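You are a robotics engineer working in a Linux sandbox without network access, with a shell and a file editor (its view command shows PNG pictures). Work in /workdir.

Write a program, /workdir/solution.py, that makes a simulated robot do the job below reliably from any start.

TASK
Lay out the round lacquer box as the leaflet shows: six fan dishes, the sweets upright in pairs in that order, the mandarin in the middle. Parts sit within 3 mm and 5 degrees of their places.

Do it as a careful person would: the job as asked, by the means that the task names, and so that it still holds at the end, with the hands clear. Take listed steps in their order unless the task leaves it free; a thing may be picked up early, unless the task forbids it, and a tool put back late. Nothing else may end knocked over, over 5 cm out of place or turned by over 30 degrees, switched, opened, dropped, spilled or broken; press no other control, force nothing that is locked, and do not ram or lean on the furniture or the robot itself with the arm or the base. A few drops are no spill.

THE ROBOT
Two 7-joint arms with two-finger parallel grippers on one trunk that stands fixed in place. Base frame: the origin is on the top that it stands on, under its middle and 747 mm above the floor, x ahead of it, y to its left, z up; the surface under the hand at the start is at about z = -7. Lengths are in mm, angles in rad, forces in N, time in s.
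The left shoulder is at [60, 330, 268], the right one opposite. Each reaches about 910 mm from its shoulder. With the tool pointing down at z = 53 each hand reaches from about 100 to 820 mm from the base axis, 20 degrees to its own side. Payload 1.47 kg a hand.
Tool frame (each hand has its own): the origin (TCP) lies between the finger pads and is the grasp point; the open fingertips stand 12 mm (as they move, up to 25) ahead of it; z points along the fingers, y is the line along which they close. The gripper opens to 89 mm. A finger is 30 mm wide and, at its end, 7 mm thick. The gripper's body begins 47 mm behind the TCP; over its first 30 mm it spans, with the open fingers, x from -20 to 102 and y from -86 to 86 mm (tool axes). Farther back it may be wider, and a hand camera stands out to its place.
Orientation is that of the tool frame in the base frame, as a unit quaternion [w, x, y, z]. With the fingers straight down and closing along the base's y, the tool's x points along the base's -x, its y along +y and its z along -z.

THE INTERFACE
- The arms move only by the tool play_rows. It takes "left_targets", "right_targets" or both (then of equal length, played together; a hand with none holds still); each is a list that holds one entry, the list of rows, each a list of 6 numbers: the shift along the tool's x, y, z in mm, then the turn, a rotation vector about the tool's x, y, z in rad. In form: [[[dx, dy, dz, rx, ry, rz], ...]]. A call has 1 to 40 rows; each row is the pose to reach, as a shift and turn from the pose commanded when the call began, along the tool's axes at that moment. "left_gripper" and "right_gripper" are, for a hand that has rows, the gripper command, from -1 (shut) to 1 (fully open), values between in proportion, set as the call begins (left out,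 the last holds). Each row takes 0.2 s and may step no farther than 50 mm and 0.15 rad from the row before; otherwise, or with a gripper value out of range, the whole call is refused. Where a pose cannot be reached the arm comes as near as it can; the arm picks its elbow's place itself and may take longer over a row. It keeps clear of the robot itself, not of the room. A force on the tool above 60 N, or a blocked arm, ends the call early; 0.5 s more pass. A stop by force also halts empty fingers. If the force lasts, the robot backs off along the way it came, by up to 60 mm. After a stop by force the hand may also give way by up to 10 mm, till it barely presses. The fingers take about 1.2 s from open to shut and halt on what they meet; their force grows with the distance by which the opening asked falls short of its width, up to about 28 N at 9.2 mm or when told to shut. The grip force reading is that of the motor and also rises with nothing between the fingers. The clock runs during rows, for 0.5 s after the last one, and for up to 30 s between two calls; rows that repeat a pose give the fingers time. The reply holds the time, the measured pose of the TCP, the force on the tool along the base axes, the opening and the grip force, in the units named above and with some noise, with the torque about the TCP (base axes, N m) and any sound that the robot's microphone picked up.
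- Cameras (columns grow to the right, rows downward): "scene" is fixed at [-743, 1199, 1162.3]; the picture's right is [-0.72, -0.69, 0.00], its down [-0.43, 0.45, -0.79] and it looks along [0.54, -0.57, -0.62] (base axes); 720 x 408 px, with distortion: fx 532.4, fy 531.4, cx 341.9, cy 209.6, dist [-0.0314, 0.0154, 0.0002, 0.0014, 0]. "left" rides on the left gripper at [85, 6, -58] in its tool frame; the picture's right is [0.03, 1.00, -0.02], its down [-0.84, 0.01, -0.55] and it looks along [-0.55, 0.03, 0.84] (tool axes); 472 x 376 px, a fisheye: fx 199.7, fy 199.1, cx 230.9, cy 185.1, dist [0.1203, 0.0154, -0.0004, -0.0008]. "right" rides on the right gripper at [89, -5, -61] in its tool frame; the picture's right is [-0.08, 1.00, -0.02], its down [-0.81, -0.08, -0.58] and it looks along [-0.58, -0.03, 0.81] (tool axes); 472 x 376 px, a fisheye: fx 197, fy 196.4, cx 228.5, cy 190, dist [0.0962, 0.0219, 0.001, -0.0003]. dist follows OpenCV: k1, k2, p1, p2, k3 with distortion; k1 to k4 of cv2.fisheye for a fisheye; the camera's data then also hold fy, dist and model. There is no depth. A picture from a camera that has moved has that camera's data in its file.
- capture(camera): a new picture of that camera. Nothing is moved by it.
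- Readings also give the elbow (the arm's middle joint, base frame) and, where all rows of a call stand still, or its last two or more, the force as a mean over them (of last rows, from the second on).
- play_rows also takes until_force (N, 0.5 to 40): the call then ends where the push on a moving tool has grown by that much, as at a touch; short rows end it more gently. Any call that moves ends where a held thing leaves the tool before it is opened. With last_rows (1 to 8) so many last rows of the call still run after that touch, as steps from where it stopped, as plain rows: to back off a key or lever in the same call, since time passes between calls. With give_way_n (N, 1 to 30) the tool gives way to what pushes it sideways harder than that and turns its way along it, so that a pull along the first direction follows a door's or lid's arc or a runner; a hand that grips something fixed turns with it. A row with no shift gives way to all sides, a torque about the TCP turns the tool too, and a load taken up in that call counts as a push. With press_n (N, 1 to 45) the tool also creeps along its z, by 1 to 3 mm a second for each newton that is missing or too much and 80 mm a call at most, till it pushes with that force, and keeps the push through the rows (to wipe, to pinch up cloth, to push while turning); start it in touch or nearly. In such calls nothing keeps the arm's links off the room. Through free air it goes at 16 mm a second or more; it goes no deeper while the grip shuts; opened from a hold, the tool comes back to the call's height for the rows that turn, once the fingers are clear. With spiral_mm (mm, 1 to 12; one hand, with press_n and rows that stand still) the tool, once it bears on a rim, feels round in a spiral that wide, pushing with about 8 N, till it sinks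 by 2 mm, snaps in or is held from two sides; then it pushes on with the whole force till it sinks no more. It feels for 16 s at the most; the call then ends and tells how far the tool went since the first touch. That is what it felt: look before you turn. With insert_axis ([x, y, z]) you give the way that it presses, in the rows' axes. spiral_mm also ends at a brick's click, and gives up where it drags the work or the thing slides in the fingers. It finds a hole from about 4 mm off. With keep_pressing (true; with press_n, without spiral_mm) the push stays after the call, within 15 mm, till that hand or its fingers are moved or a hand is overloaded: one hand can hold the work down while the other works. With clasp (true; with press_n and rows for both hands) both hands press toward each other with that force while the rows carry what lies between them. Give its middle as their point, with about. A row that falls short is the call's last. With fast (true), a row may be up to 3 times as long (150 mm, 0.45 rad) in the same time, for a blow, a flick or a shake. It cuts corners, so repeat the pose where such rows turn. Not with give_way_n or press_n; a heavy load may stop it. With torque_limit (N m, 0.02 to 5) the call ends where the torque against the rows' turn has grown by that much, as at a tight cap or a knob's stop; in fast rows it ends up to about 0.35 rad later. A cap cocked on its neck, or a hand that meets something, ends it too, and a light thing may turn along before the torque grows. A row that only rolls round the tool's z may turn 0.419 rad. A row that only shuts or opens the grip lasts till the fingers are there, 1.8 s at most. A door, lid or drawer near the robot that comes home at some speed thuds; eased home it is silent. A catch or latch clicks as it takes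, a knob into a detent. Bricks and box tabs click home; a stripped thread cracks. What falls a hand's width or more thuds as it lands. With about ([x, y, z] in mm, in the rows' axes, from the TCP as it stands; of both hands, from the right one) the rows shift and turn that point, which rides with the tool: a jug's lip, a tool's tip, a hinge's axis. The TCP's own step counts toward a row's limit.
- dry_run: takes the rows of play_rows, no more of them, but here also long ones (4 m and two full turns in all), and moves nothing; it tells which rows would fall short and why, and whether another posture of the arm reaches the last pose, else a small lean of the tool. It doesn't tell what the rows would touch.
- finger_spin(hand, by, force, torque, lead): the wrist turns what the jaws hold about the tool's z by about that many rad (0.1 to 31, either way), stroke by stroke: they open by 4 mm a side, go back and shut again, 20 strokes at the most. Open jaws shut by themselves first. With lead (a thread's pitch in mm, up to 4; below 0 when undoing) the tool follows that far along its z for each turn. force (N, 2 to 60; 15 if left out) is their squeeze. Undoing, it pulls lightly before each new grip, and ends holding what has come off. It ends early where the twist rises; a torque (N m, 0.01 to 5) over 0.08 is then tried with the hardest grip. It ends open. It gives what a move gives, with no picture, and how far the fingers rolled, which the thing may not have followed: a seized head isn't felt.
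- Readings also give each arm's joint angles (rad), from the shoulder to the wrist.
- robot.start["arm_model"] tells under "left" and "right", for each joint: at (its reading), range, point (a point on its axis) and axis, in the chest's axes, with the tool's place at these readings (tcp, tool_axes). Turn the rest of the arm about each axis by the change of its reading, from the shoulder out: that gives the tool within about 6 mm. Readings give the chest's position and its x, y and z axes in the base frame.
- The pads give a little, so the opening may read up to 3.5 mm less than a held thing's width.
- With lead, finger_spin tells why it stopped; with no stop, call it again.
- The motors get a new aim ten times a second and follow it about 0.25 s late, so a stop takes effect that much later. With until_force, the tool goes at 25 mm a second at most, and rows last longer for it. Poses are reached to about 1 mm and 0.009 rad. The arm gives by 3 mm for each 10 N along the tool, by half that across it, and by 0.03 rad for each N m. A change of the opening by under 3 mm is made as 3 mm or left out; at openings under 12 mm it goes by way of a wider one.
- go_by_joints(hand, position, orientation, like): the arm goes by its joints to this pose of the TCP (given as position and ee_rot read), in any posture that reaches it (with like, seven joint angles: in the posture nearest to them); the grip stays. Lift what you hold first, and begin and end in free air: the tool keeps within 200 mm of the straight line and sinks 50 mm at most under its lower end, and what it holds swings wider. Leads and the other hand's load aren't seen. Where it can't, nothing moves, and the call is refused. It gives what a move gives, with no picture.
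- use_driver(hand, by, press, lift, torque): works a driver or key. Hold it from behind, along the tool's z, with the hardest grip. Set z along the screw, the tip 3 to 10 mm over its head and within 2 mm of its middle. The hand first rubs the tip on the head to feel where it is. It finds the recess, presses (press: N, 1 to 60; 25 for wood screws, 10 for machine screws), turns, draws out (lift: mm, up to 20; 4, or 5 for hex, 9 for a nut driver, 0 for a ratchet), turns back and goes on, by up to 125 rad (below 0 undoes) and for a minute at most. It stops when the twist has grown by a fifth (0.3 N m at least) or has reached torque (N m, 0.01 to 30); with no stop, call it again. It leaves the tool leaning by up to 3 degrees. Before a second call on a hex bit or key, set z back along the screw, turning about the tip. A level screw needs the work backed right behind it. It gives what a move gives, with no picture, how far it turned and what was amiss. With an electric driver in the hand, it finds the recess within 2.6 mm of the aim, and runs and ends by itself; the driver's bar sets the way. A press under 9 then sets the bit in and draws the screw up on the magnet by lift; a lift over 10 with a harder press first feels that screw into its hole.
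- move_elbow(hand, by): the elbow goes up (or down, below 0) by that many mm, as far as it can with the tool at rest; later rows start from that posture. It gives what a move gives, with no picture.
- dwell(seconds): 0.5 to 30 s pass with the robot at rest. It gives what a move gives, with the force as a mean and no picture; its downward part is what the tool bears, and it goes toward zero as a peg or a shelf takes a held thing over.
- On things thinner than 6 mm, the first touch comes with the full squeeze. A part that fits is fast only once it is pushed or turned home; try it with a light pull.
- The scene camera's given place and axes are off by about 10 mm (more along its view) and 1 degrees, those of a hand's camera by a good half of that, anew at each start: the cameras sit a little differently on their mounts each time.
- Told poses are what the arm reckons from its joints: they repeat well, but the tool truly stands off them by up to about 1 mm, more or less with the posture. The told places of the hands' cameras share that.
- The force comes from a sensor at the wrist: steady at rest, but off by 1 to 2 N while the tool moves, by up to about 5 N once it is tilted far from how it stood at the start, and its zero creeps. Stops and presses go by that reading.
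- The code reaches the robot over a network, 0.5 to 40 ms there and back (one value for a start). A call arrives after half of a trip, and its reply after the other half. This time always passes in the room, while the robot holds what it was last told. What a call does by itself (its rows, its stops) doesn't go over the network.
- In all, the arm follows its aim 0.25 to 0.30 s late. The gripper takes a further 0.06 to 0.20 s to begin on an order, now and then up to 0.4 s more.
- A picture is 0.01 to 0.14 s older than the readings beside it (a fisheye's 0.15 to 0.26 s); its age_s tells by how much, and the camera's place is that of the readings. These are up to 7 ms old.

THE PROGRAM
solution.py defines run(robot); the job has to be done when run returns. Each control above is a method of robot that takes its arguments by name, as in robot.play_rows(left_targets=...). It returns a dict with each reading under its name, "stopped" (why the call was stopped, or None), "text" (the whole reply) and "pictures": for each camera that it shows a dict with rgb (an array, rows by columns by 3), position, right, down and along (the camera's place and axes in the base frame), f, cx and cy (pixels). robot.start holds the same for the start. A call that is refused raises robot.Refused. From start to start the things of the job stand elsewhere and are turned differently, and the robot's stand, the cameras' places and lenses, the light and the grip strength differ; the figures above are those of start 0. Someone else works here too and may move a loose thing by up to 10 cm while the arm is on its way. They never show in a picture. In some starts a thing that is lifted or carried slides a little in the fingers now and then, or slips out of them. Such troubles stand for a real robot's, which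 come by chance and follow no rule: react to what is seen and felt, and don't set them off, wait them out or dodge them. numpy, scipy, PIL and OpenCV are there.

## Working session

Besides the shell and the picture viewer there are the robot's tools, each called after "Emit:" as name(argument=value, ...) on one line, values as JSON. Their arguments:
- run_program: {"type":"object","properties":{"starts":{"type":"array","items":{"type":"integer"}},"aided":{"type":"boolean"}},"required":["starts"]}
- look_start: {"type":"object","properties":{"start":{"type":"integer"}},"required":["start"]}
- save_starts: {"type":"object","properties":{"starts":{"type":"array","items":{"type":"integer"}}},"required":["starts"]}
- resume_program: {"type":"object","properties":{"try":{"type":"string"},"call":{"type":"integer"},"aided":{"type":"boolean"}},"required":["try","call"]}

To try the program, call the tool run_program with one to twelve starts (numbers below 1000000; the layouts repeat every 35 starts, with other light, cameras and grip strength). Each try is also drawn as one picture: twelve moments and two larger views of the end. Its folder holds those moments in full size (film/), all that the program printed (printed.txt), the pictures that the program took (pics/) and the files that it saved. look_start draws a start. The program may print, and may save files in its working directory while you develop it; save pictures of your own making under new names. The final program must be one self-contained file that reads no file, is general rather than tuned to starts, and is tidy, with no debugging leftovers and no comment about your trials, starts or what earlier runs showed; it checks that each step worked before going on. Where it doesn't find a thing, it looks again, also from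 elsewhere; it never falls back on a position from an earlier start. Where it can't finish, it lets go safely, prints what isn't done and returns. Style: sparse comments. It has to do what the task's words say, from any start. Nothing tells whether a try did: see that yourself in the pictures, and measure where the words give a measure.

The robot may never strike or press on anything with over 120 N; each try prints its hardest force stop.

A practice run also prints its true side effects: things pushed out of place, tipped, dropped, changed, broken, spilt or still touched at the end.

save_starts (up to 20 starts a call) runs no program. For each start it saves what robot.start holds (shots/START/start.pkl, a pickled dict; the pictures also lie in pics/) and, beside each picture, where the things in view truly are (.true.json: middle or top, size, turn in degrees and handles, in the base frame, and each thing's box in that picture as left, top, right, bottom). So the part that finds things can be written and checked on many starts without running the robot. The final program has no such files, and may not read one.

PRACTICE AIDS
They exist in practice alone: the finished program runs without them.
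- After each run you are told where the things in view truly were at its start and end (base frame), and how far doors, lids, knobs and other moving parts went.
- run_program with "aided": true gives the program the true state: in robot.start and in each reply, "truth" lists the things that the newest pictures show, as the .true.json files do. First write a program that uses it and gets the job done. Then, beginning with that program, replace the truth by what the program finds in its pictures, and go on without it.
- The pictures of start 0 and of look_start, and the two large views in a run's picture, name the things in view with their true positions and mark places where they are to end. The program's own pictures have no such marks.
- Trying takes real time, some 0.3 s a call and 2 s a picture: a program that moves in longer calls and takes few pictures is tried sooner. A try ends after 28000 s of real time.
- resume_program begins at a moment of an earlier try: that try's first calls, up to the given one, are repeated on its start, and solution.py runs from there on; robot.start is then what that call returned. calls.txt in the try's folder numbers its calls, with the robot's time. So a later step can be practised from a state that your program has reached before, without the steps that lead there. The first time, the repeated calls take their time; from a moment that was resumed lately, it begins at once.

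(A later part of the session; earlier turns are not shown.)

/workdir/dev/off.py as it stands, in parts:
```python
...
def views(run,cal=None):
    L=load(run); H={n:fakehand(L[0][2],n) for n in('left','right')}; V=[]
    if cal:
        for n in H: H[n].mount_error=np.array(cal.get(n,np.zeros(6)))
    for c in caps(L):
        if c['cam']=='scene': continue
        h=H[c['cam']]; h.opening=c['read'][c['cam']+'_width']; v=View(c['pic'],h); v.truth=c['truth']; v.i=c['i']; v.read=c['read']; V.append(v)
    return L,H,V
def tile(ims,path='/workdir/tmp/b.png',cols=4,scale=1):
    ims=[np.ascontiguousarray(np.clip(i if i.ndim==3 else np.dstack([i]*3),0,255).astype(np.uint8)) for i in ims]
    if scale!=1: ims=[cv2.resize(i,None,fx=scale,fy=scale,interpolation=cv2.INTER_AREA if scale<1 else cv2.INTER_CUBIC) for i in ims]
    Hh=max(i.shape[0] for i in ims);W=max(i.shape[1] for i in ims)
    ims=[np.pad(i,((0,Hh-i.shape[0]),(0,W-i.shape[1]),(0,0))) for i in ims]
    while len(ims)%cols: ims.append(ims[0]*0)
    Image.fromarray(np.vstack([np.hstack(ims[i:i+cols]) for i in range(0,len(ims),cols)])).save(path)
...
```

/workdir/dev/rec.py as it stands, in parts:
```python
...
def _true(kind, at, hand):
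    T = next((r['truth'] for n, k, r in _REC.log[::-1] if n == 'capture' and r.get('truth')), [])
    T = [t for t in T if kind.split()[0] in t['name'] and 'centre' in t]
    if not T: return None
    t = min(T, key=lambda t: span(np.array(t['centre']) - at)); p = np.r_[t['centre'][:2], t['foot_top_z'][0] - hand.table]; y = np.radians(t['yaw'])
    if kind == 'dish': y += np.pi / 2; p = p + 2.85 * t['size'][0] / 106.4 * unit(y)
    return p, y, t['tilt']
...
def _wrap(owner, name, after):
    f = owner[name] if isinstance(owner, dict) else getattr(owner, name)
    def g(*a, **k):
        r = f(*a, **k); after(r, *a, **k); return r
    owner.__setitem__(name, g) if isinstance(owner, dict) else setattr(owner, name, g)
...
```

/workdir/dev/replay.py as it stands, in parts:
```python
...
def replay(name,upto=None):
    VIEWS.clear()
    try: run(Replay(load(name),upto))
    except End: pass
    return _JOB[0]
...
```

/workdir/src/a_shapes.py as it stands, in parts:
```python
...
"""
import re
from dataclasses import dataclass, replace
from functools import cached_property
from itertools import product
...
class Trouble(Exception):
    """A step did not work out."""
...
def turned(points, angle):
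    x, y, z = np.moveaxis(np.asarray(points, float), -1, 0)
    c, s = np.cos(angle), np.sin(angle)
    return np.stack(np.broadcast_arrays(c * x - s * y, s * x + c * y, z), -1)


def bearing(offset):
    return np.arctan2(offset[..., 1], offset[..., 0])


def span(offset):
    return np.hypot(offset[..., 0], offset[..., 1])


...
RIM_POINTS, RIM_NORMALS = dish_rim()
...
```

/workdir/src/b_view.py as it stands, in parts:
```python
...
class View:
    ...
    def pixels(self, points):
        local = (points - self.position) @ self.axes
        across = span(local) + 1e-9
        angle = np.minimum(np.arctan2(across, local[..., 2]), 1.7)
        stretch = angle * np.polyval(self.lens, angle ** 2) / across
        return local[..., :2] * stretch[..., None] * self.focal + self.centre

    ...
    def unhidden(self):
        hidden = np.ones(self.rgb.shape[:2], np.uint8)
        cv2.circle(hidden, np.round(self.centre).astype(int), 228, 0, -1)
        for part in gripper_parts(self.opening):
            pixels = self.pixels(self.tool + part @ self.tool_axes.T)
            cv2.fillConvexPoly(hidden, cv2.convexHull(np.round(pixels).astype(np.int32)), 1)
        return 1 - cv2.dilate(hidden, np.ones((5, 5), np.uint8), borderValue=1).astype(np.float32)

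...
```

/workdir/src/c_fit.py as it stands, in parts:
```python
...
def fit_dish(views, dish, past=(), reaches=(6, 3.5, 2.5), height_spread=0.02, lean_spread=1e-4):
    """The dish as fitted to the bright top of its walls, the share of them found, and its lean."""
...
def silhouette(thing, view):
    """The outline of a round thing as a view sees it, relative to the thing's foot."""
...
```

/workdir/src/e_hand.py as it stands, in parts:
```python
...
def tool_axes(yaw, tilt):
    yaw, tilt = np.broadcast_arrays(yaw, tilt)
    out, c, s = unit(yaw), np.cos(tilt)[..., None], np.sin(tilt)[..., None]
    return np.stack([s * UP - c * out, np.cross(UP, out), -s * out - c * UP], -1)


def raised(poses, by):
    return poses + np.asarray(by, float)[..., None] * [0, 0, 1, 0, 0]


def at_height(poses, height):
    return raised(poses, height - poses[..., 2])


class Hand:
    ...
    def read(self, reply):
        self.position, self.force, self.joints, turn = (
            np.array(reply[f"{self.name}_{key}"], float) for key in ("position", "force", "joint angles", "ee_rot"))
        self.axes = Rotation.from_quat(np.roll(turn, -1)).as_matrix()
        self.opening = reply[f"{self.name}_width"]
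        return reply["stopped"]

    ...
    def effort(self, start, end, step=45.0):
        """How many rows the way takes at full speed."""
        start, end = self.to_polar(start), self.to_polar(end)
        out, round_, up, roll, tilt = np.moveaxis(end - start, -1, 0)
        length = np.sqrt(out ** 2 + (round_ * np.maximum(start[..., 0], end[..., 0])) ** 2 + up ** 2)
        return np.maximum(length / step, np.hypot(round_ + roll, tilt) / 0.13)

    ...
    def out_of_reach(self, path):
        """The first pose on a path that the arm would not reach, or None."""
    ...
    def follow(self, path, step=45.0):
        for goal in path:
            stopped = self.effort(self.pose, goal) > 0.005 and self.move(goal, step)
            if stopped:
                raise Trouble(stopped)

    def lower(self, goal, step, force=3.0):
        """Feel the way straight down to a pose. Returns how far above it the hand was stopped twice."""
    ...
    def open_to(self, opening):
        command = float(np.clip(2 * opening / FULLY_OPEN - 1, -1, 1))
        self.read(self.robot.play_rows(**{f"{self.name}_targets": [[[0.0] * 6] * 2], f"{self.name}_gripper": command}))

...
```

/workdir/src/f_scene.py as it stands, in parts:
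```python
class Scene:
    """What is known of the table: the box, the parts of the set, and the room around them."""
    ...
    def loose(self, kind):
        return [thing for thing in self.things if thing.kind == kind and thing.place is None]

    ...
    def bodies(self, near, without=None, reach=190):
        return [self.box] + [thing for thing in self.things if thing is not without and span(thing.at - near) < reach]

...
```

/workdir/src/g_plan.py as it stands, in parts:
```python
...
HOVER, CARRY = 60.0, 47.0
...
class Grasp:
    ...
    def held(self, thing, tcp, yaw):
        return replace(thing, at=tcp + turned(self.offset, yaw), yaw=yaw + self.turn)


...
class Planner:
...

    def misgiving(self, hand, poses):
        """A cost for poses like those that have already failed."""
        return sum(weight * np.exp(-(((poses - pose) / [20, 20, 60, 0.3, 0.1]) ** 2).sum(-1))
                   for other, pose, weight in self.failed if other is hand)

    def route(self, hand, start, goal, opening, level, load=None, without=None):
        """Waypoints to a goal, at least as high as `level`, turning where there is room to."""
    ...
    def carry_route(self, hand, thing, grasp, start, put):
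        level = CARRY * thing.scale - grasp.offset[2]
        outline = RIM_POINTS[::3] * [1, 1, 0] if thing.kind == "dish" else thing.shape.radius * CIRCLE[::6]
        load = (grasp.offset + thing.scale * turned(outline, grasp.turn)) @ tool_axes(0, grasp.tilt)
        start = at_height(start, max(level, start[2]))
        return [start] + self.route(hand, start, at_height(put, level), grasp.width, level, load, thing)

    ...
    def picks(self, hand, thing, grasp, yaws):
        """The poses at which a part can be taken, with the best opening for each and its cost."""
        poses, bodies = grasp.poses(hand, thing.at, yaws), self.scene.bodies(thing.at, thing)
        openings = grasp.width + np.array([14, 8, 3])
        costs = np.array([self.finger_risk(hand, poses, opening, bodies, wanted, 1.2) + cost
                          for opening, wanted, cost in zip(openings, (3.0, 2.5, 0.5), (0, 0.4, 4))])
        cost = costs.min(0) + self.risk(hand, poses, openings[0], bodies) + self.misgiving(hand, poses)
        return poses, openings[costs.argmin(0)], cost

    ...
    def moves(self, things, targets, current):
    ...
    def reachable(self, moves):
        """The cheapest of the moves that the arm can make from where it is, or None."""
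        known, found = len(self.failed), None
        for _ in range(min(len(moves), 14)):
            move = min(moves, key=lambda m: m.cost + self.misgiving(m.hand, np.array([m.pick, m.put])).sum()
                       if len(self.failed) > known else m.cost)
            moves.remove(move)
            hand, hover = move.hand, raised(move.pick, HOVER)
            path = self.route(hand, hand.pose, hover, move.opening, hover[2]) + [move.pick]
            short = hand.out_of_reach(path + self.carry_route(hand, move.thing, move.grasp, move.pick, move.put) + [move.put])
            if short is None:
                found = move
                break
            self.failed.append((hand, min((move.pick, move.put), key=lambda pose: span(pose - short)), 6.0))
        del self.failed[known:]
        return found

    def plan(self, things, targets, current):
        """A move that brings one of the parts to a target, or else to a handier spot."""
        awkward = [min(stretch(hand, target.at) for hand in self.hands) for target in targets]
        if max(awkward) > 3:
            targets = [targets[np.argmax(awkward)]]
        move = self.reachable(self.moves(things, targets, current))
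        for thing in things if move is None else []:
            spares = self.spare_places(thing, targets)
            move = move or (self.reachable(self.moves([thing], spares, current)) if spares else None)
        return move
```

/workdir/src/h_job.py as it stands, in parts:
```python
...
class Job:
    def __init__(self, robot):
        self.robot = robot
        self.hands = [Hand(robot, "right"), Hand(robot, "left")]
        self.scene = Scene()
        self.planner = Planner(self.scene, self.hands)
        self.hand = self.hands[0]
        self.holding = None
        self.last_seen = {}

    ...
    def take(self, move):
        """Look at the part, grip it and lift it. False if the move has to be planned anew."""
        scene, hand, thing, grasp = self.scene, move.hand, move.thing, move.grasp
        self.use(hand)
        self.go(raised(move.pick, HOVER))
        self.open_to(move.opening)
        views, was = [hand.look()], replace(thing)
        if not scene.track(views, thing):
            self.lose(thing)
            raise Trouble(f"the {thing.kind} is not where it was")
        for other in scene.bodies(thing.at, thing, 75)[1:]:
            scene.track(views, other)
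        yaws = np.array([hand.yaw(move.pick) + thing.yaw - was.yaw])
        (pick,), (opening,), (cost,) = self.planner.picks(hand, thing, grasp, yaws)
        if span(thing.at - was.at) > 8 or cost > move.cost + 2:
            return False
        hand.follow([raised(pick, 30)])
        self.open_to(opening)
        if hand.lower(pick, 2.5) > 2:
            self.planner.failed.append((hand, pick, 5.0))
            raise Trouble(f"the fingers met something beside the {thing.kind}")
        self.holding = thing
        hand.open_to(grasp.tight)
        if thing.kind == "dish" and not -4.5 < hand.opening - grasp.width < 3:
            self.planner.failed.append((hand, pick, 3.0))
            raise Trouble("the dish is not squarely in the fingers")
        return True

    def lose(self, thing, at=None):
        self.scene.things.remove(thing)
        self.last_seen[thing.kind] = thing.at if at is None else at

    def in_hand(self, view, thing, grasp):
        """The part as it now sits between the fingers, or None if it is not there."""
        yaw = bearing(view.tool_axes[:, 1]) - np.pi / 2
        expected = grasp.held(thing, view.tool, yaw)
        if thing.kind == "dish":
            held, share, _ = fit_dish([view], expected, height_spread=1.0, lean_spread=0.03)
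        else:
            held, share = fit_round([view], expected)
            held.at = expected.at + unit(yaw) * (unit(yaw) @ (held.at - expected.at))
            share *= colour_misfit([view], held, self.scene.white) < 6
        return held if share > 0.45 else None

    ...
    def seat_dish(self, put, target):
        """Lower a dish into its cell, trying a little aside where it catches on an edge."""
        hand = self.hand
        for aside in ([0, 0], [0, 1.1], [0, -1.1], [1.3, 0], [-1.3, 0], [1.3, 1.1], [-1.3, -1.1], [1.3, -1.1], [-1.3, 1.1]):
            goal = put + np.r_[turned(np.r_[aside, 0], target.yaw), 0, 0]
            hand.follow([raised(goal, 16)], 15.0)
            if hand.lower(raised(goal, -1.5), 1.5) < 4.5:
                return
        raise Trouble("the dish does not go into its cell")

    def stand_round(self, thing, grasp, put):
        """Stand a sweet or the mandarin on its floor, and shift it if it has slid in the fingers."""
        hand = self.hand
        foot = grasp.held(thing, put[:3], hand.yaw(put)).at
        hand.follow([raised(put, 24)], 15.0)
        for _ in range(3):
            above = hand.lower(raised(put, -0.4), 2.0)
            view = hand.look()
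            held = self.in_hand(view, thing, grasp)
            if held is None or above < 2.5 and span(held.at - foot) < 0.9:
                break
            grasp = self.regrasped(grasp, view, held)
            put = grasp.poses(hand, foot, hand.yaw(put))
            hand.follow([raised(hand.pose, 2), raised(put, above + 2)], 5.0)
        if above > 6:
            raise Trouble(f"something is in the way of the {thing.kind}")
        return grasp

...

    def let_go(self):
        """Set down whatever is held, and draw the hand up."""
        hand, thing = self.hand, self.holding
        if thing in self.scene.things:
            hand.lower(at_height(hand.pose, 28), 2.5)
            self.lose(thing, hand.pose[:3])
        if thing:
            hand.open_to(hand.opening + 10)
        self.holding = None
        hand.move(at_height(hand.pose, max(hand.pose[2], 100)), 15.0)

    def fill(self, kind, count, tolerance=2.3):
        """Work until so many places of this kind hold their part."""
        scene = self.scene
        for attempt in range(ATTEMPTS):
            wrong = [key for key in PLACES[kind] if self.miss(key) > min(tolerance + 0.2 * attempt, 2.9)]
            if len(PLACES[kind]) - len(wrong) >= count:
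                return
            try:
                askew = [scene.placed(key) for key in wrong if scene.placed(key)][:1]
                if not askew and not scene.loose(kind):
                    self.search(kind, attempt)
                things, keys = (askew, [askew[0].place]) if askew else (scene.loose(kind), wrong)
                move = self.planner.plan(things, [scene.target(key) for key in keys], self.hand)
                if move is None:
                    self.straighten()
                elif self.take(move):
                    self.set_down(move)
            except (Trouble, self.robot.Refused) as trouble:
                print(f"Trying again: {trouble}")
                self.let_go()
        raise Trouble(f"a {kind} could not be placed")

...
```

```bash
cd /workdir && tail -n +11 runs/014_start0/notes.txt | grep -v "^  \|^Attr" | cut -c1-520 | head -90
```

```text
81/p18 detect dish (array([344.6, 168.8,  -0. ]), 700) unseen ssggccrraattm ['d0.80E[ 0.1 -0.4  0.8] 0.3deg', 'd0.74E[ 1.3 -0.5  0.8] -0.4deg', 'd0.72E[-2.1 -0.2  0.8] 1.7deg', 'd0.70E[0.5 0.4 0.8] 1.0deg', 'd0.60E[ 1.9 -0.3  0.8] -0.7deg', 'd0.58E[ 1.1 -0.8  0.8] 0.0deg']
90/p20 detect sesame ball (array([217.9, -92.5,   4.5]), 210) unseen m ['c1.00E[-0.3  0.4  0.7]', 'c1.00E[ 0.8 -0.9  0.7]', 's0.78E[-1.3  0.3  0.7]', 's0.83E[ 1.2 -0.4  0.7]', 't1.00[165.1 -97.4   4.8]', 't1.00[ 190.9 -165.8    4.8]', 'g0.77E[-0.9 -0.   0.7]', 'g0.84E[ 0.2 -1.2  0.7]', 'r0.92E[0.9 1.1 0.7]', 'r0.87E[-0.   0.2  0.7]', 'a0.94E[0.3 0.4 0.7]', 'a0.97E[-23.8  42.5   0.7]']
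90/p20 detect mandarin (array([344.6, 168.8,  -0. ]), 700) unseen  ['m0.98[ 240.5 -306.9   -0. ]']
91/p20 PLAN dish left 0.09 [323.3 399.9  34.4   1.6   0. ] (2,) [415.5 217.4  42.9   2.5   0. ] [  0.   -1.2 -34.4] 14.00 j3 0.21
96/p21  track dish True 0.99 0.00 E[ 0.1 -1.1  0.9] 0.2deg
98/p21  lower -0.20 [0. 0. 0.] None
99/p21  grip 54.38 64.40 26.80 [-0.3 -0.5  1.6]
106/p22  in_hand 0.81 1.41 [ 0.5  0.5 -0.3] E[ 0.6 -1.3  1.3] -0.5deg
106/p22  box True 0.91 E[-0.4 -0.8  1. ] 0.3deg
109/p22  lower 1.98 [-0.1 -0.1  0.5] stopped in row 4 (left hand): 
110/p22  grip 71.38 71.60 0.00 [-0.1 -0.1  0.1]
114/p23  box True 0.89 E[-0.5 -0.7  1.2] 0.4deg
114/p23  track dish True 0.99 0.00 E[ 0.2 -1.3  0.7] -0.0deg
114/p23  MISS [0.4]
115/p23 PLAN dish left 0.13 [548.5 571.6  34.4   2.4   0. ] (3,) [337.9 254.   43.2   3.5   0. ] [  0.   -1.2 -34.4] 14.00 j3 0.11
121/p24  track dish True 0.99 0.00 E[ 0.1 -0.8  0.9] 0.6deg
123/p24  lower 0.10 [-0.2 -0.2  0.2] None
124/p24  grip 54.38 64.40 25.10 [-0.6 -0.4  1.1]
131/p25  in_hand 0.91 0.17 [ 1.7  2.7 -2.3] E[ 2.1 -2.2  2.9] 1.4deg
131/p25  box True 0.87 E[ 0.1 -0.   1.2] 0.5deg
134/p25  lower 13.50 [ 0.3 -1.8  0.5] stopped in row 4 (left hand): 
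137/p25  lower 14.20 [ 0.3 -1.8 -0.2] stopped in row 4 (left hand): 
142/p25  lower 10.60 [ 0.6 -2.4 -0.3] stopped in row 4 (left hand): 
145/p25  lower 15.20 [ 0.4 -1.6  0. ] stopped in row 4 (left hand): 
148/p25  lower 10.20 [ 0.3 -1.4  0. ] stopped in row 3 (left hand): 
151/p25  lower 14.50 [ 0.3 -1.5  0.4] stopped in row 4 (left hand): 
155/p25  lower 3.80 [ 0.4 -0.9  0.2] stopped in row 4 (left hand): 
156/p25  grip 71.38 71.60 0.00 [-0.3  0.1  0.2]
160/p26  box True 0.82 E[ 0.4 -0.3  1.1] 0.6deg
160/p26  track dish True 0.98 0.00 E[ 0.4 -1.   0.6] 0.3deg
160/p26  MISS [0.9]
161/p26 PLAN dish left 0.22 [310.1 549.2  34.4   3.8   0. ] (1,) [422.  132.8  43.1   4.8   0. ] [  0.    1.2 -34.4] 14.00 j3 0.08
166/p27  track dish True 0.99 0.00 E[0.6 0.  0.9] 0.7deg
168/p27  lower 0.09 [-0.2  0.   0.2] None
169/p27  grip 54.38 64.40 25.20 [-0.2 -0.2  0.6]
176/p28  in_hand 0.89 1.46 [ 2.8  0.7 -2. ] E[2.1 3.5 3.5] -0.6deg
176/p28  box True 0.77 E[-0.  -0.5  1. ] 0.6deg
179/p28  lower 9.17 [ 0.1  0.7 -0.4] stopped in row 3 (left hand): 
183/p28  lower 8.37 [ 0.5  0.9 -0.2] stopped in row 3 (left hand): 
186/p28  lower 9.57 [ 0.2  0.7 -0.3] stopped in row 3 (left hand): 
190/p28  lower 11.07 [-0.3  0.  -1.2] stopped in row 3 (left hand): 
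193/p28  lower 9.67 [ 2.6 -0.2 -0.6] stopped in row 5 (left hand): 
196/p28  lower 8.57 [-1.2  1.2 -0.5] stopped in row 4 (left hand): 
199/p28  lower 10.67 [ 1.7 -0.7 -0.3] stopped in row 4 (left hand): 
202/p28  lower 9.17 [-0.6  0.6 -0.3] stopped in row 4 (left hand): 
205/p28  lower 9.87 [ 0.7  0.  -0.7] stopped in row 4 (left hand): 
205/p28 PRINT Trying again: the dish does not go into its cell
207/p28  lower 21.60 [ 1.4 -0.4 -0.1] stopped in row 4 (left hand): 
208/p28  grip 74.40 74.80 0.00 [-0.3  0.1  0.1]
210/p28 PLAN dish left 0.30 [170.7 508.3  34.4   3.4   0. ] (1,) [421.6 132.7  43.    4.8   0. ] [  0.    1.2 -34.4] 14.00 j3 0.47
215/p29  track dish True 0.99 0.00 E[0.8 0.  0.9] 0.1deg
217/p29  lower 0.49 [-0.4 -0.1  0.1] None
218/p29  grip 54.38 64.40 25.30 [-0.2  0.1  0.2]
225/p30  in_hand 0.85 1.47 [ 3.4  0.9 -2.3] E[2.6 3.5 3.3] -0.6deg
225/p30  box True 0.78 E[-0.  -0.9  0.9] 0.6deg
226/p30  STOP the arm fell short [-1.7  2.1 18.7]
226/p30 PRINT Trying again: the arm fell short
228/p30  lower 38.80 [-0.7  0.   0.9] stopped in row 3 (left hand): 
229/p30  grip 74.40 74.80 0.10 [-0.5  0.   0.2]
231/p30 PLAN dish left 1.19 [437.9 426.4  34.4   4.4   0. ] (1,) [421.6 132.2  42.9   4.8   0. ] [  0.    1.2 -34.4] 14.00 j3 0.43
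237/p31  track dish True 1.00 0.00 E[-0.3 -0.3  0.9] 0.8deg
239/p31  lower 0.49 [-0.3 -0.2  0.1] None
240/p31  grip 54.38 64.40 25.40 [-0.2  0.   0.3]
246/p32  in_hand 0.88 4.16 [ 5.6  0.6 -4.1] E[2.6 5.1 5.4] -0.2deg
246/p32  box True 0.78 E[-0.3 -0.3  0.6] 0.6deg
247/p32  STOP the arm fell short [-1.8  2.9 23.8]
247/p32 PRINT Trying again: the arm fell short
249/p32  lower 38.90 [-0.7  0.   0.8] stopped in row 3 (left hand): 
250/p32  grip 74.40 74.80 0.20 [-0.4 -0.1  0.2]
252/p32  dry [203.7 374.5  38.3   0.5   0.3] left hand would fall short: row 8, 10, 11, 12 (row 8: the arm would meet the robot's body; short by 19.0 mm and 0.0 rad; another posture of the arm re
252/p32 PRINT ine 1499, in lay_out
```

```bash
cd /workdir && cat >> dev/replay.py <<'EOF'
def overlay(v,pts,crop=None,zoom=3,colors=((0,255,0),(255,0,255),(0,200,255)),mask=True):
    im=v.rgb*(0.6+0.4*v.unhidden[...,None]) if mask else v.rgb
    im=cv2.resize(im,None,fx=zoom,fy=zoom,interpolation=cv2.INTER_CUBIC); P=[]
    for p,c in zip(pts,colors):
        q=(v.pixels(p)+0.5)*zoom-0.5; P.append(q)
        for x,y in q: cv2.circle(im,(int(round(x)),int(round(y))),1,c,-1)
    if crop:
        c=(P[0].min(0)+P[0].max(0))/2; w,h=crop if isinstance(crop,tuple) else (crop,crop)
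        im=cv2.getRectSubPix(np.clip(im,0,255).astype(np.uint8),(w,h),(float(c[0]),float(c[1])))
    return im
CALLS=[]
_wrap(Job,'in_hand',lambda r,s,v,t,g: CALLS.append((v,g.held(t,v.tool,bearing(v.tool_axes[:,1])-np.pi/2),r,g)))
EOF
cat > tmp/a.py <<'EOF'
exec(open('/workdir/dev/replay.py').read())
J=replay('014_start0'); ims=[]
for v,e,r,g in [CALLS[k] for k in (0,1,2,4)]:
    ims.append(overlay(v,[e.at+e.scale*turned(RIM_POINTS,e.yaw)],(520,560)))
tile(ims[1:],cols=3)
EOF
python tmp/a.py >/dev/null
```

```text
(no output)
```

View /workdir/tmp/b.png

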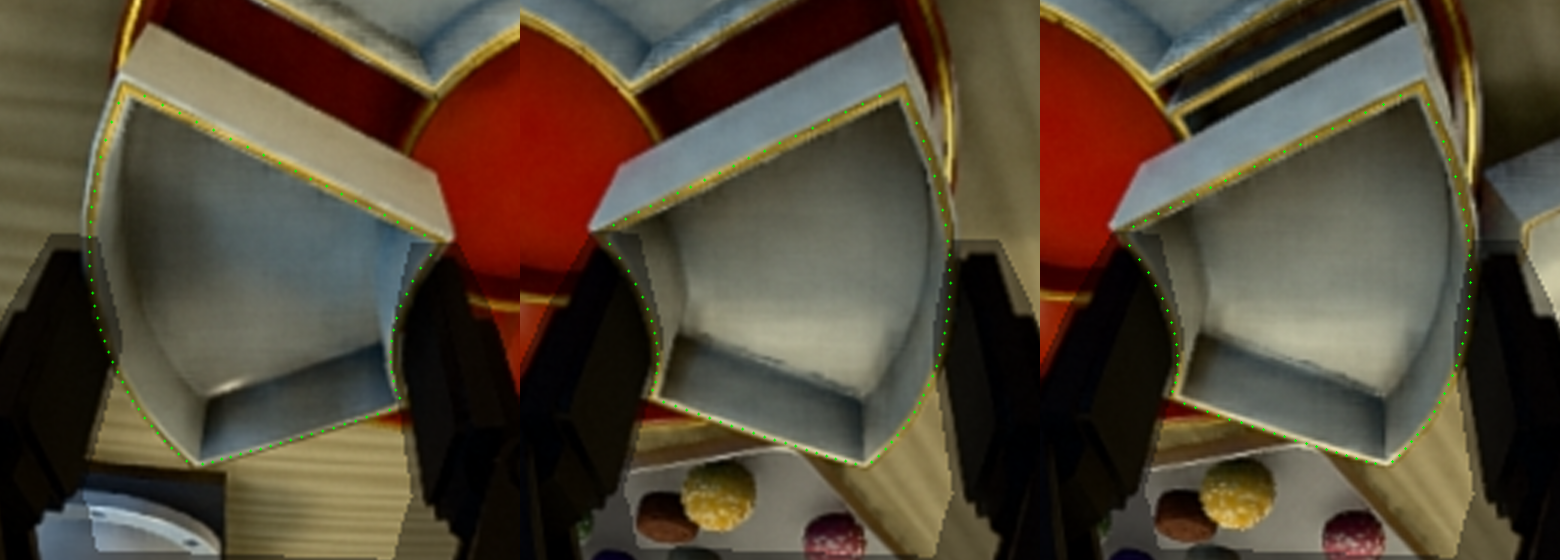

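```bash
cd /workdir && python - <<'EOF'
p='/workdir/src/h_job.py'; s=open(p).read()
s=s.replace('''            held, share, _ = fit_dish([view], expected, height_spread=1.0, lean_spread=0.03)
''','''            held, share, _ = fit_dish([view], expected)
            if share < 0.6:
                held, share, _ = fit_dish([view], expected, height_spread=2.0, lean_spread=0.05)
''')
s=s.replace('''        hand = self.hand
        for aside in''','''        hand = self.hand
        self.approach(put, 16)
        for aside in''')
s=s.replace('''            hand.follow([raised(goal, 16)], 15.0)
''','''            hand.follow([at_height(hand.pose, goal[2] + 16), raised(goal, 16)], 15.0)
''')
s=s.replace('''        hand.follow([raised(put, 24)], 15.0)
''','''        hand.follow([at_height(put, hand.pose[2])], 15.0)
''')
s=s.replace('''        self.approach(put, 16)
''','''        hand.follow([at_height(put, hand.pose[2])], 15.0)
        if hand.lower(raised(put, 16), 3.0) > 2:
            raise Trouble("something is in the way of the dish")
''')
s=s.replace('''        self.holding = thing
''','''        self.holding = replace(move, pick=pick)
''')
a=s.index('    def let_go'); b=s.index('    def fill')
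s=s[:a]+'''    def let_go(self):
        """Put whatever is held back where it came from, or else down, and draw the hand up."""
        hand, move, self.holding = self.hand, self.holding, None
        if move and move.thing in self.scene.things:
            with suppress(Trouble):
                if span(hand.pose - move.pick) > 3:
                    hand.follow(self.planner.carry_route(hand, move.thing, move.grasp, hand.pose, move.pick), 30.0)
            hand.lower(at_height(hand.pose, move.pick[2] - 0.5), 2.5)
            if np.linalg.norm((hand.pose - move.pick)[:3]) > 5:
                self.lose(move.thing, hand.pose[:3])
        if move:
            hand.open_to(max(move.grasp.loose, hand.opening + 5))
        hand.move(at_height(hand.pose, max(hand.pose[2], 90)), 15.0)

'''+s[b:]
s=s.replace('''                if not askew and not scene.loose(kind):
''','''                if kind in self.last_seen or not askew and not scene.loose(kind):
''')
open(p,'w').write(s)
p='/workdir/src/a_shapes.py'; s=open(p).read()
s=s.replace("import re\n","import re\nfrom contextlib import suppress\n")
open(p,'w').write(s)
p='/workdir/src/g_plan.py'; s=open(p).read()
s=s.replace('''        return sum(weight * np.exp(-(((poses - pose) / [20, 20, 60, 0.3, 0.1]) ** 2).sum(-1))
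                   for other, pose, weight in self.failed if other is hand)''','''        return sum(weight * np.exp(-(((poses - pose) / [20, 20, 60, 0.3, 0.1]) ** 2).sum(-1))
                   for other, pose, weight in failed if other is hand)''')
s=s.replace("    def misgiving(self, hand, poses):","    @staticmethod\n    def misgiving(hand, poses, failed):").replace("self.misgiving(hand, poses)","self.misgiving(hand, poses, self.failed)")
a=s.index('        known, found = len'); b=s.index('    def plan(')
s=s[:a]+'''        refused = []
        for _ in range(min(len(moves), 14)):
            move = min(moves, key=lambda m: m.cost + np.sum(self.misgiving(m.hand, np.array([m.pick, m.put]), refused)))
            moves.remove(move)
            hand, hover = move.hand, raised(move.pick, HOVER)
            path = self.route(hand, hand.pose, hover, move.opening, hover[2]) + [move.pick]
            short = hand.out_of_reach(path + self.carry_route(hand, move.thing, move.grasp, move.pick, move.put) + [move.put])
            if short is None:
                return move
            refused.append((hand, min((move.pick, move.put), key=lambda pose: span(pose - short)), 6.0))
        return None

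'''+s[b:]
open(p,'w').write(s)
p='/workdir/src/e_hand.py'; s=open(p).read()
s=s.replace("self.effort(self.pose, goal) > 0.005 and","self.effort(self.pose, goal, 15.0) > 0.02 and")
open(p,'w').write(s)
EOF
./mk
```

```text
1586 solution.py
```

Emit:
run_program(starts=[0,16,12], aided=true)

```text
start 0: the program ran to its end; ended at 859 s after 525 calls; force stops 0; side effects: none; picture: runs/015_start0/film.png
truly, at the start (base frame, mm): round lacquer box middle [345.0, 169.0, 4.0], turned -86.0 degrees; fan dish middle [201.0, 371.0, 5.0], turned 47.0 degrees; fan dish middle [167.0, 509.0, 5.0], turned -104.0 degrees; fan dish middle [321.0, 399.0, 5.0], turned -73.0 degrees; fan dish middle [307.0, 550.0, 5.0], turned -100.0 degrees; fan dish middle [436.0, 427.0, 5.0], turned -96.0 degrees; fan dish middle [550.0, 570.0, 5.0], turned -18.0 degrees; sesame ball middle [300.0, -17.0, 12.0], turned -140.0 degrees; green tea ball middle [146.0, -31.0, 12.0], turned 80.0 degrees; green tea ball middle [192.0, -21.0, 12.0], turned -65.0 degrees; cocoa cookie middle [132.0, -139.0, 7.0], turned -103.0 degrees; cocoa cookie middle [251.0, -41.0, 7.0], turned 94.0 degrees; rose coconut ball middle [293.0, -165.0, 12.0], turned 4.0 degrees; rose coconut ball middle [325.0, -93.0, 12.0], turned -21.0 degrees; almond cookie middle [244.0, -151.0, 7.0], turned -132.0 degrees; almond cookie middle [220.0, -108.0, 7.0], turned -129.0 degrees
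truly, at the end (base frame, mm): round lacquer box middle [345.0, 170.0, 4.0], turned -86.0 degrees; fan dish middle [269.0, 208.0, 14.0], turned 64.0 degrees; fan dish middle [351.0, 85.0, 14.0], turned -176.0 degrees; fan dish middle [414.0, 217.0, 14.0], turned -55.0 degrees; fan dish middle [420.0, 132.0, 14.0], turned -116.0 degrees; fan dish middle [275.0, 123.0, 14.0], turned 124.0 degrees; fan dish middle [337.0, 254.0, 14.0], turned 4.0 degrees; sesame ball middle [370.0, 83.0, 21.0], turned -156.0 degrees; sesame ball middle [331.0, 82.0, 21.0], turned 77.0 degrees; green tea ball middle [432.0, 149.0, 21.0], turned 78.0 degrees; green tea ball middle [412.0, 109.0, 21.0], turned -20.0 degrees; cocoa cookie middle [132.0, -139.0, 7.0], turned -103.0 degrees; cocoa cookie middle [251.0, -41.0, 7.0], turned 94.0 degrees; rose coconut ball middle [293.0, -165.0, 12.0], turned 4.0 degrees; rose coconut ball middle [325.0, -93.0, 12.0], turned -21.0 degrees; almond cookie middle [244.0, -151.0, 7.0], turned -132.0 degrees
Trying again: the dish does not go into its cell
Trying again: the green tea ball is not where it was
Trying again: the green tea ball is not where it was
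Trying again: the green tea ball is not where it was
Trying again: the fingers met something beside the green tea ball
Trying again: the green tea ball is not where it was
Trying again: the fingers met something beside the green tea ball
Trying again: the green tea ball is not where it was
Trying again: the fingers met something beside the green tea ball
Trying again: the green tea ball is not where it was
Giving up: a green tea ball could not be placed
calls 526 pics 91 real 680 s, robot 651 s

start 16: the program ran to its end; ended at 565 s after 351 calls; force stops 0; side effects: none; picture: runs/015_start16/film.png
truly, at the start (base frame, mm): round lacquer box middle [345.0, 5.0, 5.0], turned -104.0 degrees; fan dish middle [145.0, 109.0, 7.0], turned -35.0 degrees; fan dish middle [193.0, 446.0, 7.0], turned -71.0 degrees; fan dish middle [284.0, 200.0, 7.0], turned -118.0 degrees; fan dish middle [371.0, 357.0, 7.0], turned -66.0 degrees; fan dish middle [413.0, 195.0, 7.0], turned -77.0 degrees; fan dish middle [520.0, 457.0, 7.0], turned 76.0 degrees; sesame ball middle [457.0, -238.0, 13.0], turned 102.0 degrees; sesame ball middle [271.0, -171.0, 13.0], turned 5.0 degrees; green tea ball middle [395.0, -283.0, 13.0], turned 39.0 degrees; green tea ball middle [333.0, -253.0, 13.0], turned -164.0 degrees; cocoa cookie middle [333.0, -171.0, 8.0], turned 43.0 degrees; cocoa cookie middle [440.0, -198.0, 8.0], turned 26.0 degrees; rose coconut ball middle [402.0, -228.0, 13.0], turned -17.0 degrees; rose coconut ball middle [393.0, -170.0, 13.0], turned -157.0 degrees; almond cookie middle [333.0, -299.0, 8.0], turned 132.0 degrees
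truly, at the end (base frame, mm): round lacquer box middle [345.0, 6.0, 5.0], turned -104.0 degrees; fan dish middle [273.0, -15.0, 14.0], turned 106.0 degrees; fan dish middle [193.0, 446.0, 7.0], turned -71.0 degrees; fan dish middle [397.0, -46.0, 14.0], turned -133.0 degrees; fan dish middle [362.0, 78.0, 14.0], turned -15.0 degrees; fan dish middle [416.0, 26.0, 14.0], turned -73.0 degrees; fan dish middle [291.0, 57.0, 14.0], turned 46.0 degrees; sesame ball middle [457.0, -238.0, 13.0], turned 102.0 degrees; sesame ball middle [271.0, -171.0, 13.0], turned 5.0 degrees; green tea ball middle [395.0, -283.0, 13.0], turned 39.0 degrees; green tea ball middle [333.0, -253.0, 13.0], turned -164.0 degrees; cocoa cookie middle [333.0, -171.0, 8.0], turned 43.0 degrees; cocoa cookie middle [440.0, -198.0, 8.0], turned 26.0 degrees; rose coconut ball middle [402.0, -228.0, 13.0], turned -17.0 degrees; rose coconut ball middle [393.0, -170.0, 13.0], turned -157.0 degrees; almond cookie middle [333.0, -299.0, 8.0], turned 132.0 degrees
Trying again: the fingers met something beside the dish
Trying again: the dish is not where it was
Trying again: the dish is not where it was
Trying again: the dish is not where it was
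Trying again: the dish is not where it was
Trying again: the dish is not where it was
Trying again: the dish is not where it was
Trying again: the dish is not where it was
Trying again: the dish is not where it was
Trying again: the dish is not where it was
Giving up: a dish could not be placed
calls 352 pics 67 real 428 s, robot 400 s

start 12: the program ran to its end; ended at 929 s after 515 calls; force stops 1, the hardest at 62 N; side effects: sweets leaflet is still touched; picture: runs/015_start12/film.png
truly, at the start (base frame, mm): round lacquer box middle [351.0, -133.0, 7.0], turned -77.0 degrees; fan dish middle [150.0, -61.0, 9.0], turned 49.0 degrees; fan dish middle [157.0, 128.0, 9.0], turned 118.0 degrees; fan dish middle [295.0, 63.0, 9.0], turned 47.0 degrees; fan dish middle [425.0, 265.0, 9.0], turned 101.0 degrees; fan dish middle [413.0, 130.0, 9.0], turned -93.0 degrees; fan dish middle [536.0, 209.0, 9.0], turned -118.0 degrees; sesame ball middle [296.0, -462.0, 15.0], turned -54.0 degrees; sesame ball middle [228.0, -483.0, 15.0], turned -91.0 degrees; green tea ball middle [368.0, -473.0, 15.0], turned -25.0 degrees; green tea ball middle [450.0, -338.0, 15.0], turned -130.0 degrees; cocoa cookie middle [299.0, -405.0, 10.0], turned -29.0 degrees; cocoa cookie middle [453.0, -421.0, 10.0], turned -60.0 degrees; rose coconut ball middle [292.0, -361.0, 15.0], turned -128.0 degrees; rose coconut ball middle [356.0, -398.0, 15.0], turned -83.0 degrees; almond cookie middle [391.0, -339.0, 10.0], turned -58.0 degrees
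truly, at the end (base frame, mm): round lacquer box middle [352.0, -137.0, 7.0], turned -78.0 degrees; fan dish middle [337.0, -59.0, 17.0], turned 13.0 degrees; fan dish middle [276.0, -112.0, 17.0], turned 70.0 degrees; fan dish middle [293.0, -190.0, 17.0], turned 131.0 degrees; fan dish middle [369.0, -215.0, 17.0], turned -168.0 degrees; fan dish middle [413.0, -84.0, 17.0], turned -48.0 degrees; fan dish middle [428.0, -163.0, 17.0], turned -108.0 degrees; sesame ball middle [265.0, -493.0, 15.0], turned -57.0 degrees; sesame ball middle [349.0, -222.0, 24.0], turned -88.0 degrees; green tea ball middle [368.0, -473.0, 15.0], turned -25.0 degrees; green tea ball middle [450.0, -338.0, 15.0], turned -130.0 degrees; cocoa cookie middle [299.0, -405.0, 10.0], turned -29.0 degrees; cocoa cookie middle [453.0, -421.0, 10.0], turned -60.0 degrees; rose coconut ball middle [292.0, -361.0, 15.0], turned -128.0 degrees; rose coconut ball middle [356.0, -398.0, 15.0], turned -83.0 degrees; almond cookie middle [391.0, -339.0, 10.0], turned -58.0 degrees
Trying again: the dish is not in the fingers
Trying again: the dish does not go into its cell
Trying again: the sesame ball is not in the fingers
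Trying again: the fingers met something beside the sesame ball
Trying again: the fingers met something beside the sesame ball
Trying again: the fingers met something beside the sesame ball
Trying again: the fingers met something beside the sesame ball
Trying again: the fingers met something beside the sesame ball
Trying again: the arm fell short
Trying again: the arm fell short
Trying again: stopped in row 5 (right hand): the force on the tool passed its limit at 62 N (the readings are from after the stop); the commanded pose is now the measured one
Trying again: the arm fell short
Trying again: the arm fell short
Trying again: the arm fell short
Giving up: a sesame ball could not be placed
Traceback (most recent call last):
  File "solution.py", line 1578, in run
    try: _run(rec)
         ~~~~^^^^^
  File "solution.py", line 1517, in run
    job.go(job.hand.rest)
    ~~~~~~^^^^^^^^^^^^^^^
  File "solution.py", line 1173, in go
    hand.follow(self.planner.route(hand, hand.pose, goal, hand.opening, min(goal[2], 90)))
    ~~~~~~~~~~~^^^^^^^^^^^^^^^^^^^^^^^^^^^^^^^^^^^^^^^^^^^^^^^^^^^^^^^^^^^^^^^^^^^^^^^^^^^
  File "solution.py", line 774, in follow
    raise Trouble(stopped)
<run_path>.Trouble: stopped in row 4 (right hand): the held thing left the tool; the commanded pose is now the measured one

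calls 516 pics 91 real 656 s, robot 618 s
```

```bash
cd /workdir && cat > nt <<'EOF'
#!/bin/bash
# nt RUN FROM TO : notes between two calls, shortened
awk -F/ -v a=${2:-0} -v b=${3:-99999} '$1+0>=a && $1+0<=b && $1+0>0' runs/$1/notes.txt | sed -E 's/stopped in row ([0-9]+) \((left|right) hand\):?/stop\1/; s/ +/ /g; s/\[ /[/g; s/ \]/]/g' | cut -c1-${W:-170}
EOF
chmod +x nt; ./nt 015_start0 85 | grep "PLAN dish\|in_hand\|MISS\|dry" | head -32; ./nt 015_start0 85 | grep -c "lower"; ./nt 015_start0 | grep -n "PLAN" | cut -c1-40 | tr '\n' ';'
```

```text
85/p22 in_hand 0.79 0.00 [0.4 0.7 0.] E[0.3 -1.3 0.6] -1.1deg
94/p23 MISS [0.6]
95/p23 PLAN dish left 0.14 [548.4 571.1 34.4 2.4 0.] (3,) [338. 254. 42.9 3.5 0.] [0. -1.2 -34.4] 14.00 j3 0.12
110/p25 in_hand 0.76 0.00 [0.5 1.3 -0.] E[0.7 -1.4 0.7] 1.0deg
119/p26 MISS [0.3]
120/p26 PLAN dish left 0.16 [308.9 549.3 34.4 3.8 0.] (1,) [422. 131.8 43. 4.8 0.] [0. 1.2 -34.4] 14.00 j3 0.10
132/p28 in_hand 0.89 0.00 [1.2 0.7 -0.] E[1.2 0.3 0.5] -0.7deg
141/p29 MISS [0.3]
142/p29 PLAN dish left 0.32 [169.2 508.6 34.4 3.4 0.] (0,) [351.3 82.9 42.7 3.9 0.] [0. 1.2 -34.4] 14.00 j3 0.50
156/p31 in_hand 0.81 0.00 [0.5 1.2 0.] E[1.1 -1.5 0.9] 0.2deg
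165/p32 MISS [0.5]
166/p32 PLAN dish left 1.31 [437.1 426.1 34.4 4.4 0.] (5,) [272.8 120.8 42.5 2.9 0.] [0. 1.2 -34.4] 14.00 j3 0.31
182/p34 in_hand 0.64 0.00 [1.5 -0.3 -0.] E[1.5 -1. 0.9] -1.7deg
227/p34 PLAN dish left 1.32 [437.6 426.3 34.4 4.4 0.] (5,) [272.8 120.9 42.1 2.9 0.] [0. 1.2 -34.4] 14.00 j3 0.04
239/p36 in_hand 0.70 0.00 [0.7 1.7 0.] E[-1.1 -1.4 1.3] 0.9deg
252/p37 MISS [0.9]
253/p37 PLAN dish left 4.18 [202.2 374.6 38.3 0.5 0.3] (4,) [268.7 211.7 45.9 1.6 0.3] [-4.2 1.2 -38.3] 14.00 j3 0.13
266/p39 in_hand 0.84 0.00 [0.7 -0.3 0.3] E[-1.1 -0.8 1.6] 0.3deg
275/p40 MISS [0.3]
287/p42 in_hand 0.93 3.81 [1. -0. 0.] E[-2.1 -0.1 2.]
290/p43 in_hand 0.74 3.89 [0.4 -0. 0.] E[-1.6 -0.3 2.3]
295/p44 in_hand 0.79 3.87 [-0.1 0. -0.] E[-1.8 0. 2.2]
300/p45 in_hand 0.75 4.23 [-0.3 -0. 0.] E[-0.7 -0.7 1.5]
307/p46 MISS [1.6]
319/p48 in_hand 0.68 2.60 [0.2 -0. -0.] E[-1.2 0.1 2.2]
323/p49 in_hand 0.69 3.06 [0.5 0. 0.] E[-1.8 0.3 2.1]
328/p50 in_hand 0.62 3.23 [0.5 -0. -0.] E[-2.1 -0. 2.3]
333/p51 in_hand 0.55 3.15 [-0.9 -0. -0.] E[-1.1 -0.2 2.3]
340/p52 MISS [0.7]
352/p54 in_hand 0.52 2.87 [-0.1 -0. -0.] E[-0.7 -1.2 2.1]
356/p55 in_hand 0.73 3.01 [-1. -0. -0.] E[0.3 0.2 2.3]
361/p56 in_hand 0.73 2.87 [-0.3 0. -0.] E[-0.3 0.5 2.5]
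53
14:72/p20 PLAN dish left 0.09 [322.6 399;26:95/p23 PLAN dish left 0.14 [548.4 571;38:120/p26 PLAN dish left 0.16 [308.9 54;50:142/p29 PLAN dish left 0.32 [169.2 50;62:166/p32 PLAN dish left 1.31 [437.1 42;80:227/p34 PLAN dish left 1.32 [437.6 42;93:253/p37 PLAN dish left 4.18 [202.2 37;105:276/p40 PLAN sesame ball left 0.93 [;122:308/p46 PLAN sesame ball left 1.39 [;140:341/p52 PLAN green tea ball left 0.6;159:380/p60 PLAN green tea ball left 0.8;176:411/p66 PLAN green tea ball left 6.0;180:422/p69 PLAN green tea ball left 6.1;184:431/p72 PLAN green tea ball left 5.7;188:440/p75 PLAN green tea ball left 5.7;196:448/p76 PLAN green tea ball left 4.9;200:456/p79 PLAN green tea ball left 4.7;220:491/p85 PLAN green tea ball left 4.7;228:499/p86 PLAN green tea ball left 5.0;232:510/p89 PLAN green tea ball left 5.1;241:519/p90 PLAN green tea ball left 6.0;
```

```bash
cd /workdir && cat >> dev/replay.py <<'EOF'
TRACKS=[]
_track=Scene.track
def _t(s,views,thing):
    was=replace(thing); past=[replace(b) for b in s.bodies(thing.at,thing,130)]; r=_track(s,views,thing); TRACKS.append((views,was,replace(thing),past,r,_true(thing.kind,thing.at,views[0].hand))); return r
Scene.track=_t
def sil(t,v): return t.at+silhouette(t,v)[0] if t.kind!='dish' else t.at+t.scale*turned(RIM_POINTS,t.yaw)
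EOF
cat > tmp/a.py <<'EOF'
exec(open('/workdir/dev/replay.py').read())
J=replay('015_start0',425); ims=[]
C=[c for c in CALLS if c[1].kind!='dish']
for v,e,r,g in [C[k] for k in (0,1,4,7,8,9)]:
    ims.append(overlay(v,[sil(e,v)],(390,390)))
T=[t for t in TRACKS if t[1].kind!='dish']
for V,was,now,past,r,tr in [T[0]]+[t for t in T if t[1].place][:4]+[t for t in T if not t[4]][-1:]:
    ims.append(overlay(V[0],[sil(now,V[0])],(390,390),zoom=4))
tile(ims,cols=4)
EOF
python tmp/a.py >/dev/null; ./nt 015_start0 276 425 | grep -v "lower\|grip\|in_hand\|box" | cut -c1-110
```

```text
276/p40 PLAN sesame ball left 0.93 [292.9 -19.9 38.4 1.5 0.] (0, 1) [363. 83.1 45.1 0.9 0.] [7. 0. -33.6] 14.0
279/p41 track sesam True 0.74 2.89 E[-1.1 0.2 0.6]
279/p41 track cocoa True 1.00 0.69 E[-0.5 0.3 0.6]
307/p46 track sesam True 0.69 2.03 E[-1. 0.7 0.2]
307/p46 MISS [1.6]
308/p46 PLAN sesame ball left 1.39 [113. -89.1 38.4 2.8 0.] (0, -1) [336.8 81. 46. 0.7 0.] [-7. 0. -33.6] 14.0
310/p47 track sesam True 0.93 3.13 E[-0.4 -0.2 0.6]
310/p47 track cocoa True 1.00 0.74 E[-0.1 -0.4 0.6]
310/p47 track taro True 0.99 2.72 
340/p52 track sesam True 0.52 2.48 E[-0.9 -0.6 -0.]
340/p52 MISS [0.7]
341/p52 PLAN green tea ball left 0.65 [197.9 -19.9 38.4 1.3 0.] (1, -1) [417.3 118.8 45.8 1.5 0.] [-7. 0. -33.
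343/p53 track green True 0.58 1.55 E[-0.4 0.8 0.6]
343/p53 track cocoa True 1.00 0.82 E[-1. 1. 0.6]
343/p53 track green True 0.68 1.89 E[-0.2 0. 0.6]
373/p58 track green False 0.50 1.75 E[-0.1 -2.2 0.]
373/p58 MISS [inf]
379/p60 detect green tea ball (array([413.9, 112.8, 12.2]), 170) unseen ['c1.00E[-1. 1. 0.6]', 'c1.00E[-0.1 -0
380/p60 PLAN green tea ball left 0.84 [143.9 -37.8 38.4 2.7 0.] (1, 1) [429.2 142.5 45.8 1.7 0.] [7. 0. -33.6]
382/p61 track green True 0.51 3.06 E[1.1 -0.9 0.6]
382/p61 track taro True 0.99 1.79 
410/p66 track green True 0.54 2.93 E[1.7 0.6 0.1]
410/p66 MISS [1.5]
411/p66 PLAN green tea ball left 6.03 [418.2 118.9 46.4 1.6 0.] (1, -1) [418. 118.9 45.9 1.5 0.] [-7. 0. -33.6
414/p67 track green False 0.43 1.96 E[-0.3 -2.1 0.6]
414/p67 PRINT Trying again: the green tea ball is not where it was
421/p69 detect green tea ball (array([414.7, 112.9, 12.8]), 170) unseen ['c1.00E[-1. 1. 0.6]', 'c1.00E[-0.1 -0
422/p69 PLAN green tea ball left 6.12 [419.2 106.5 46.3 2.7 0.] (1, -1) [418. 118.9 45.9 4.7 0.] [7. 0. -33.6]
425/p70 track green False 0.44 2.46 E[0.7 -2.4 0.5]
425/p70 PRINT Trying again: the green tea ball is not where it was
```

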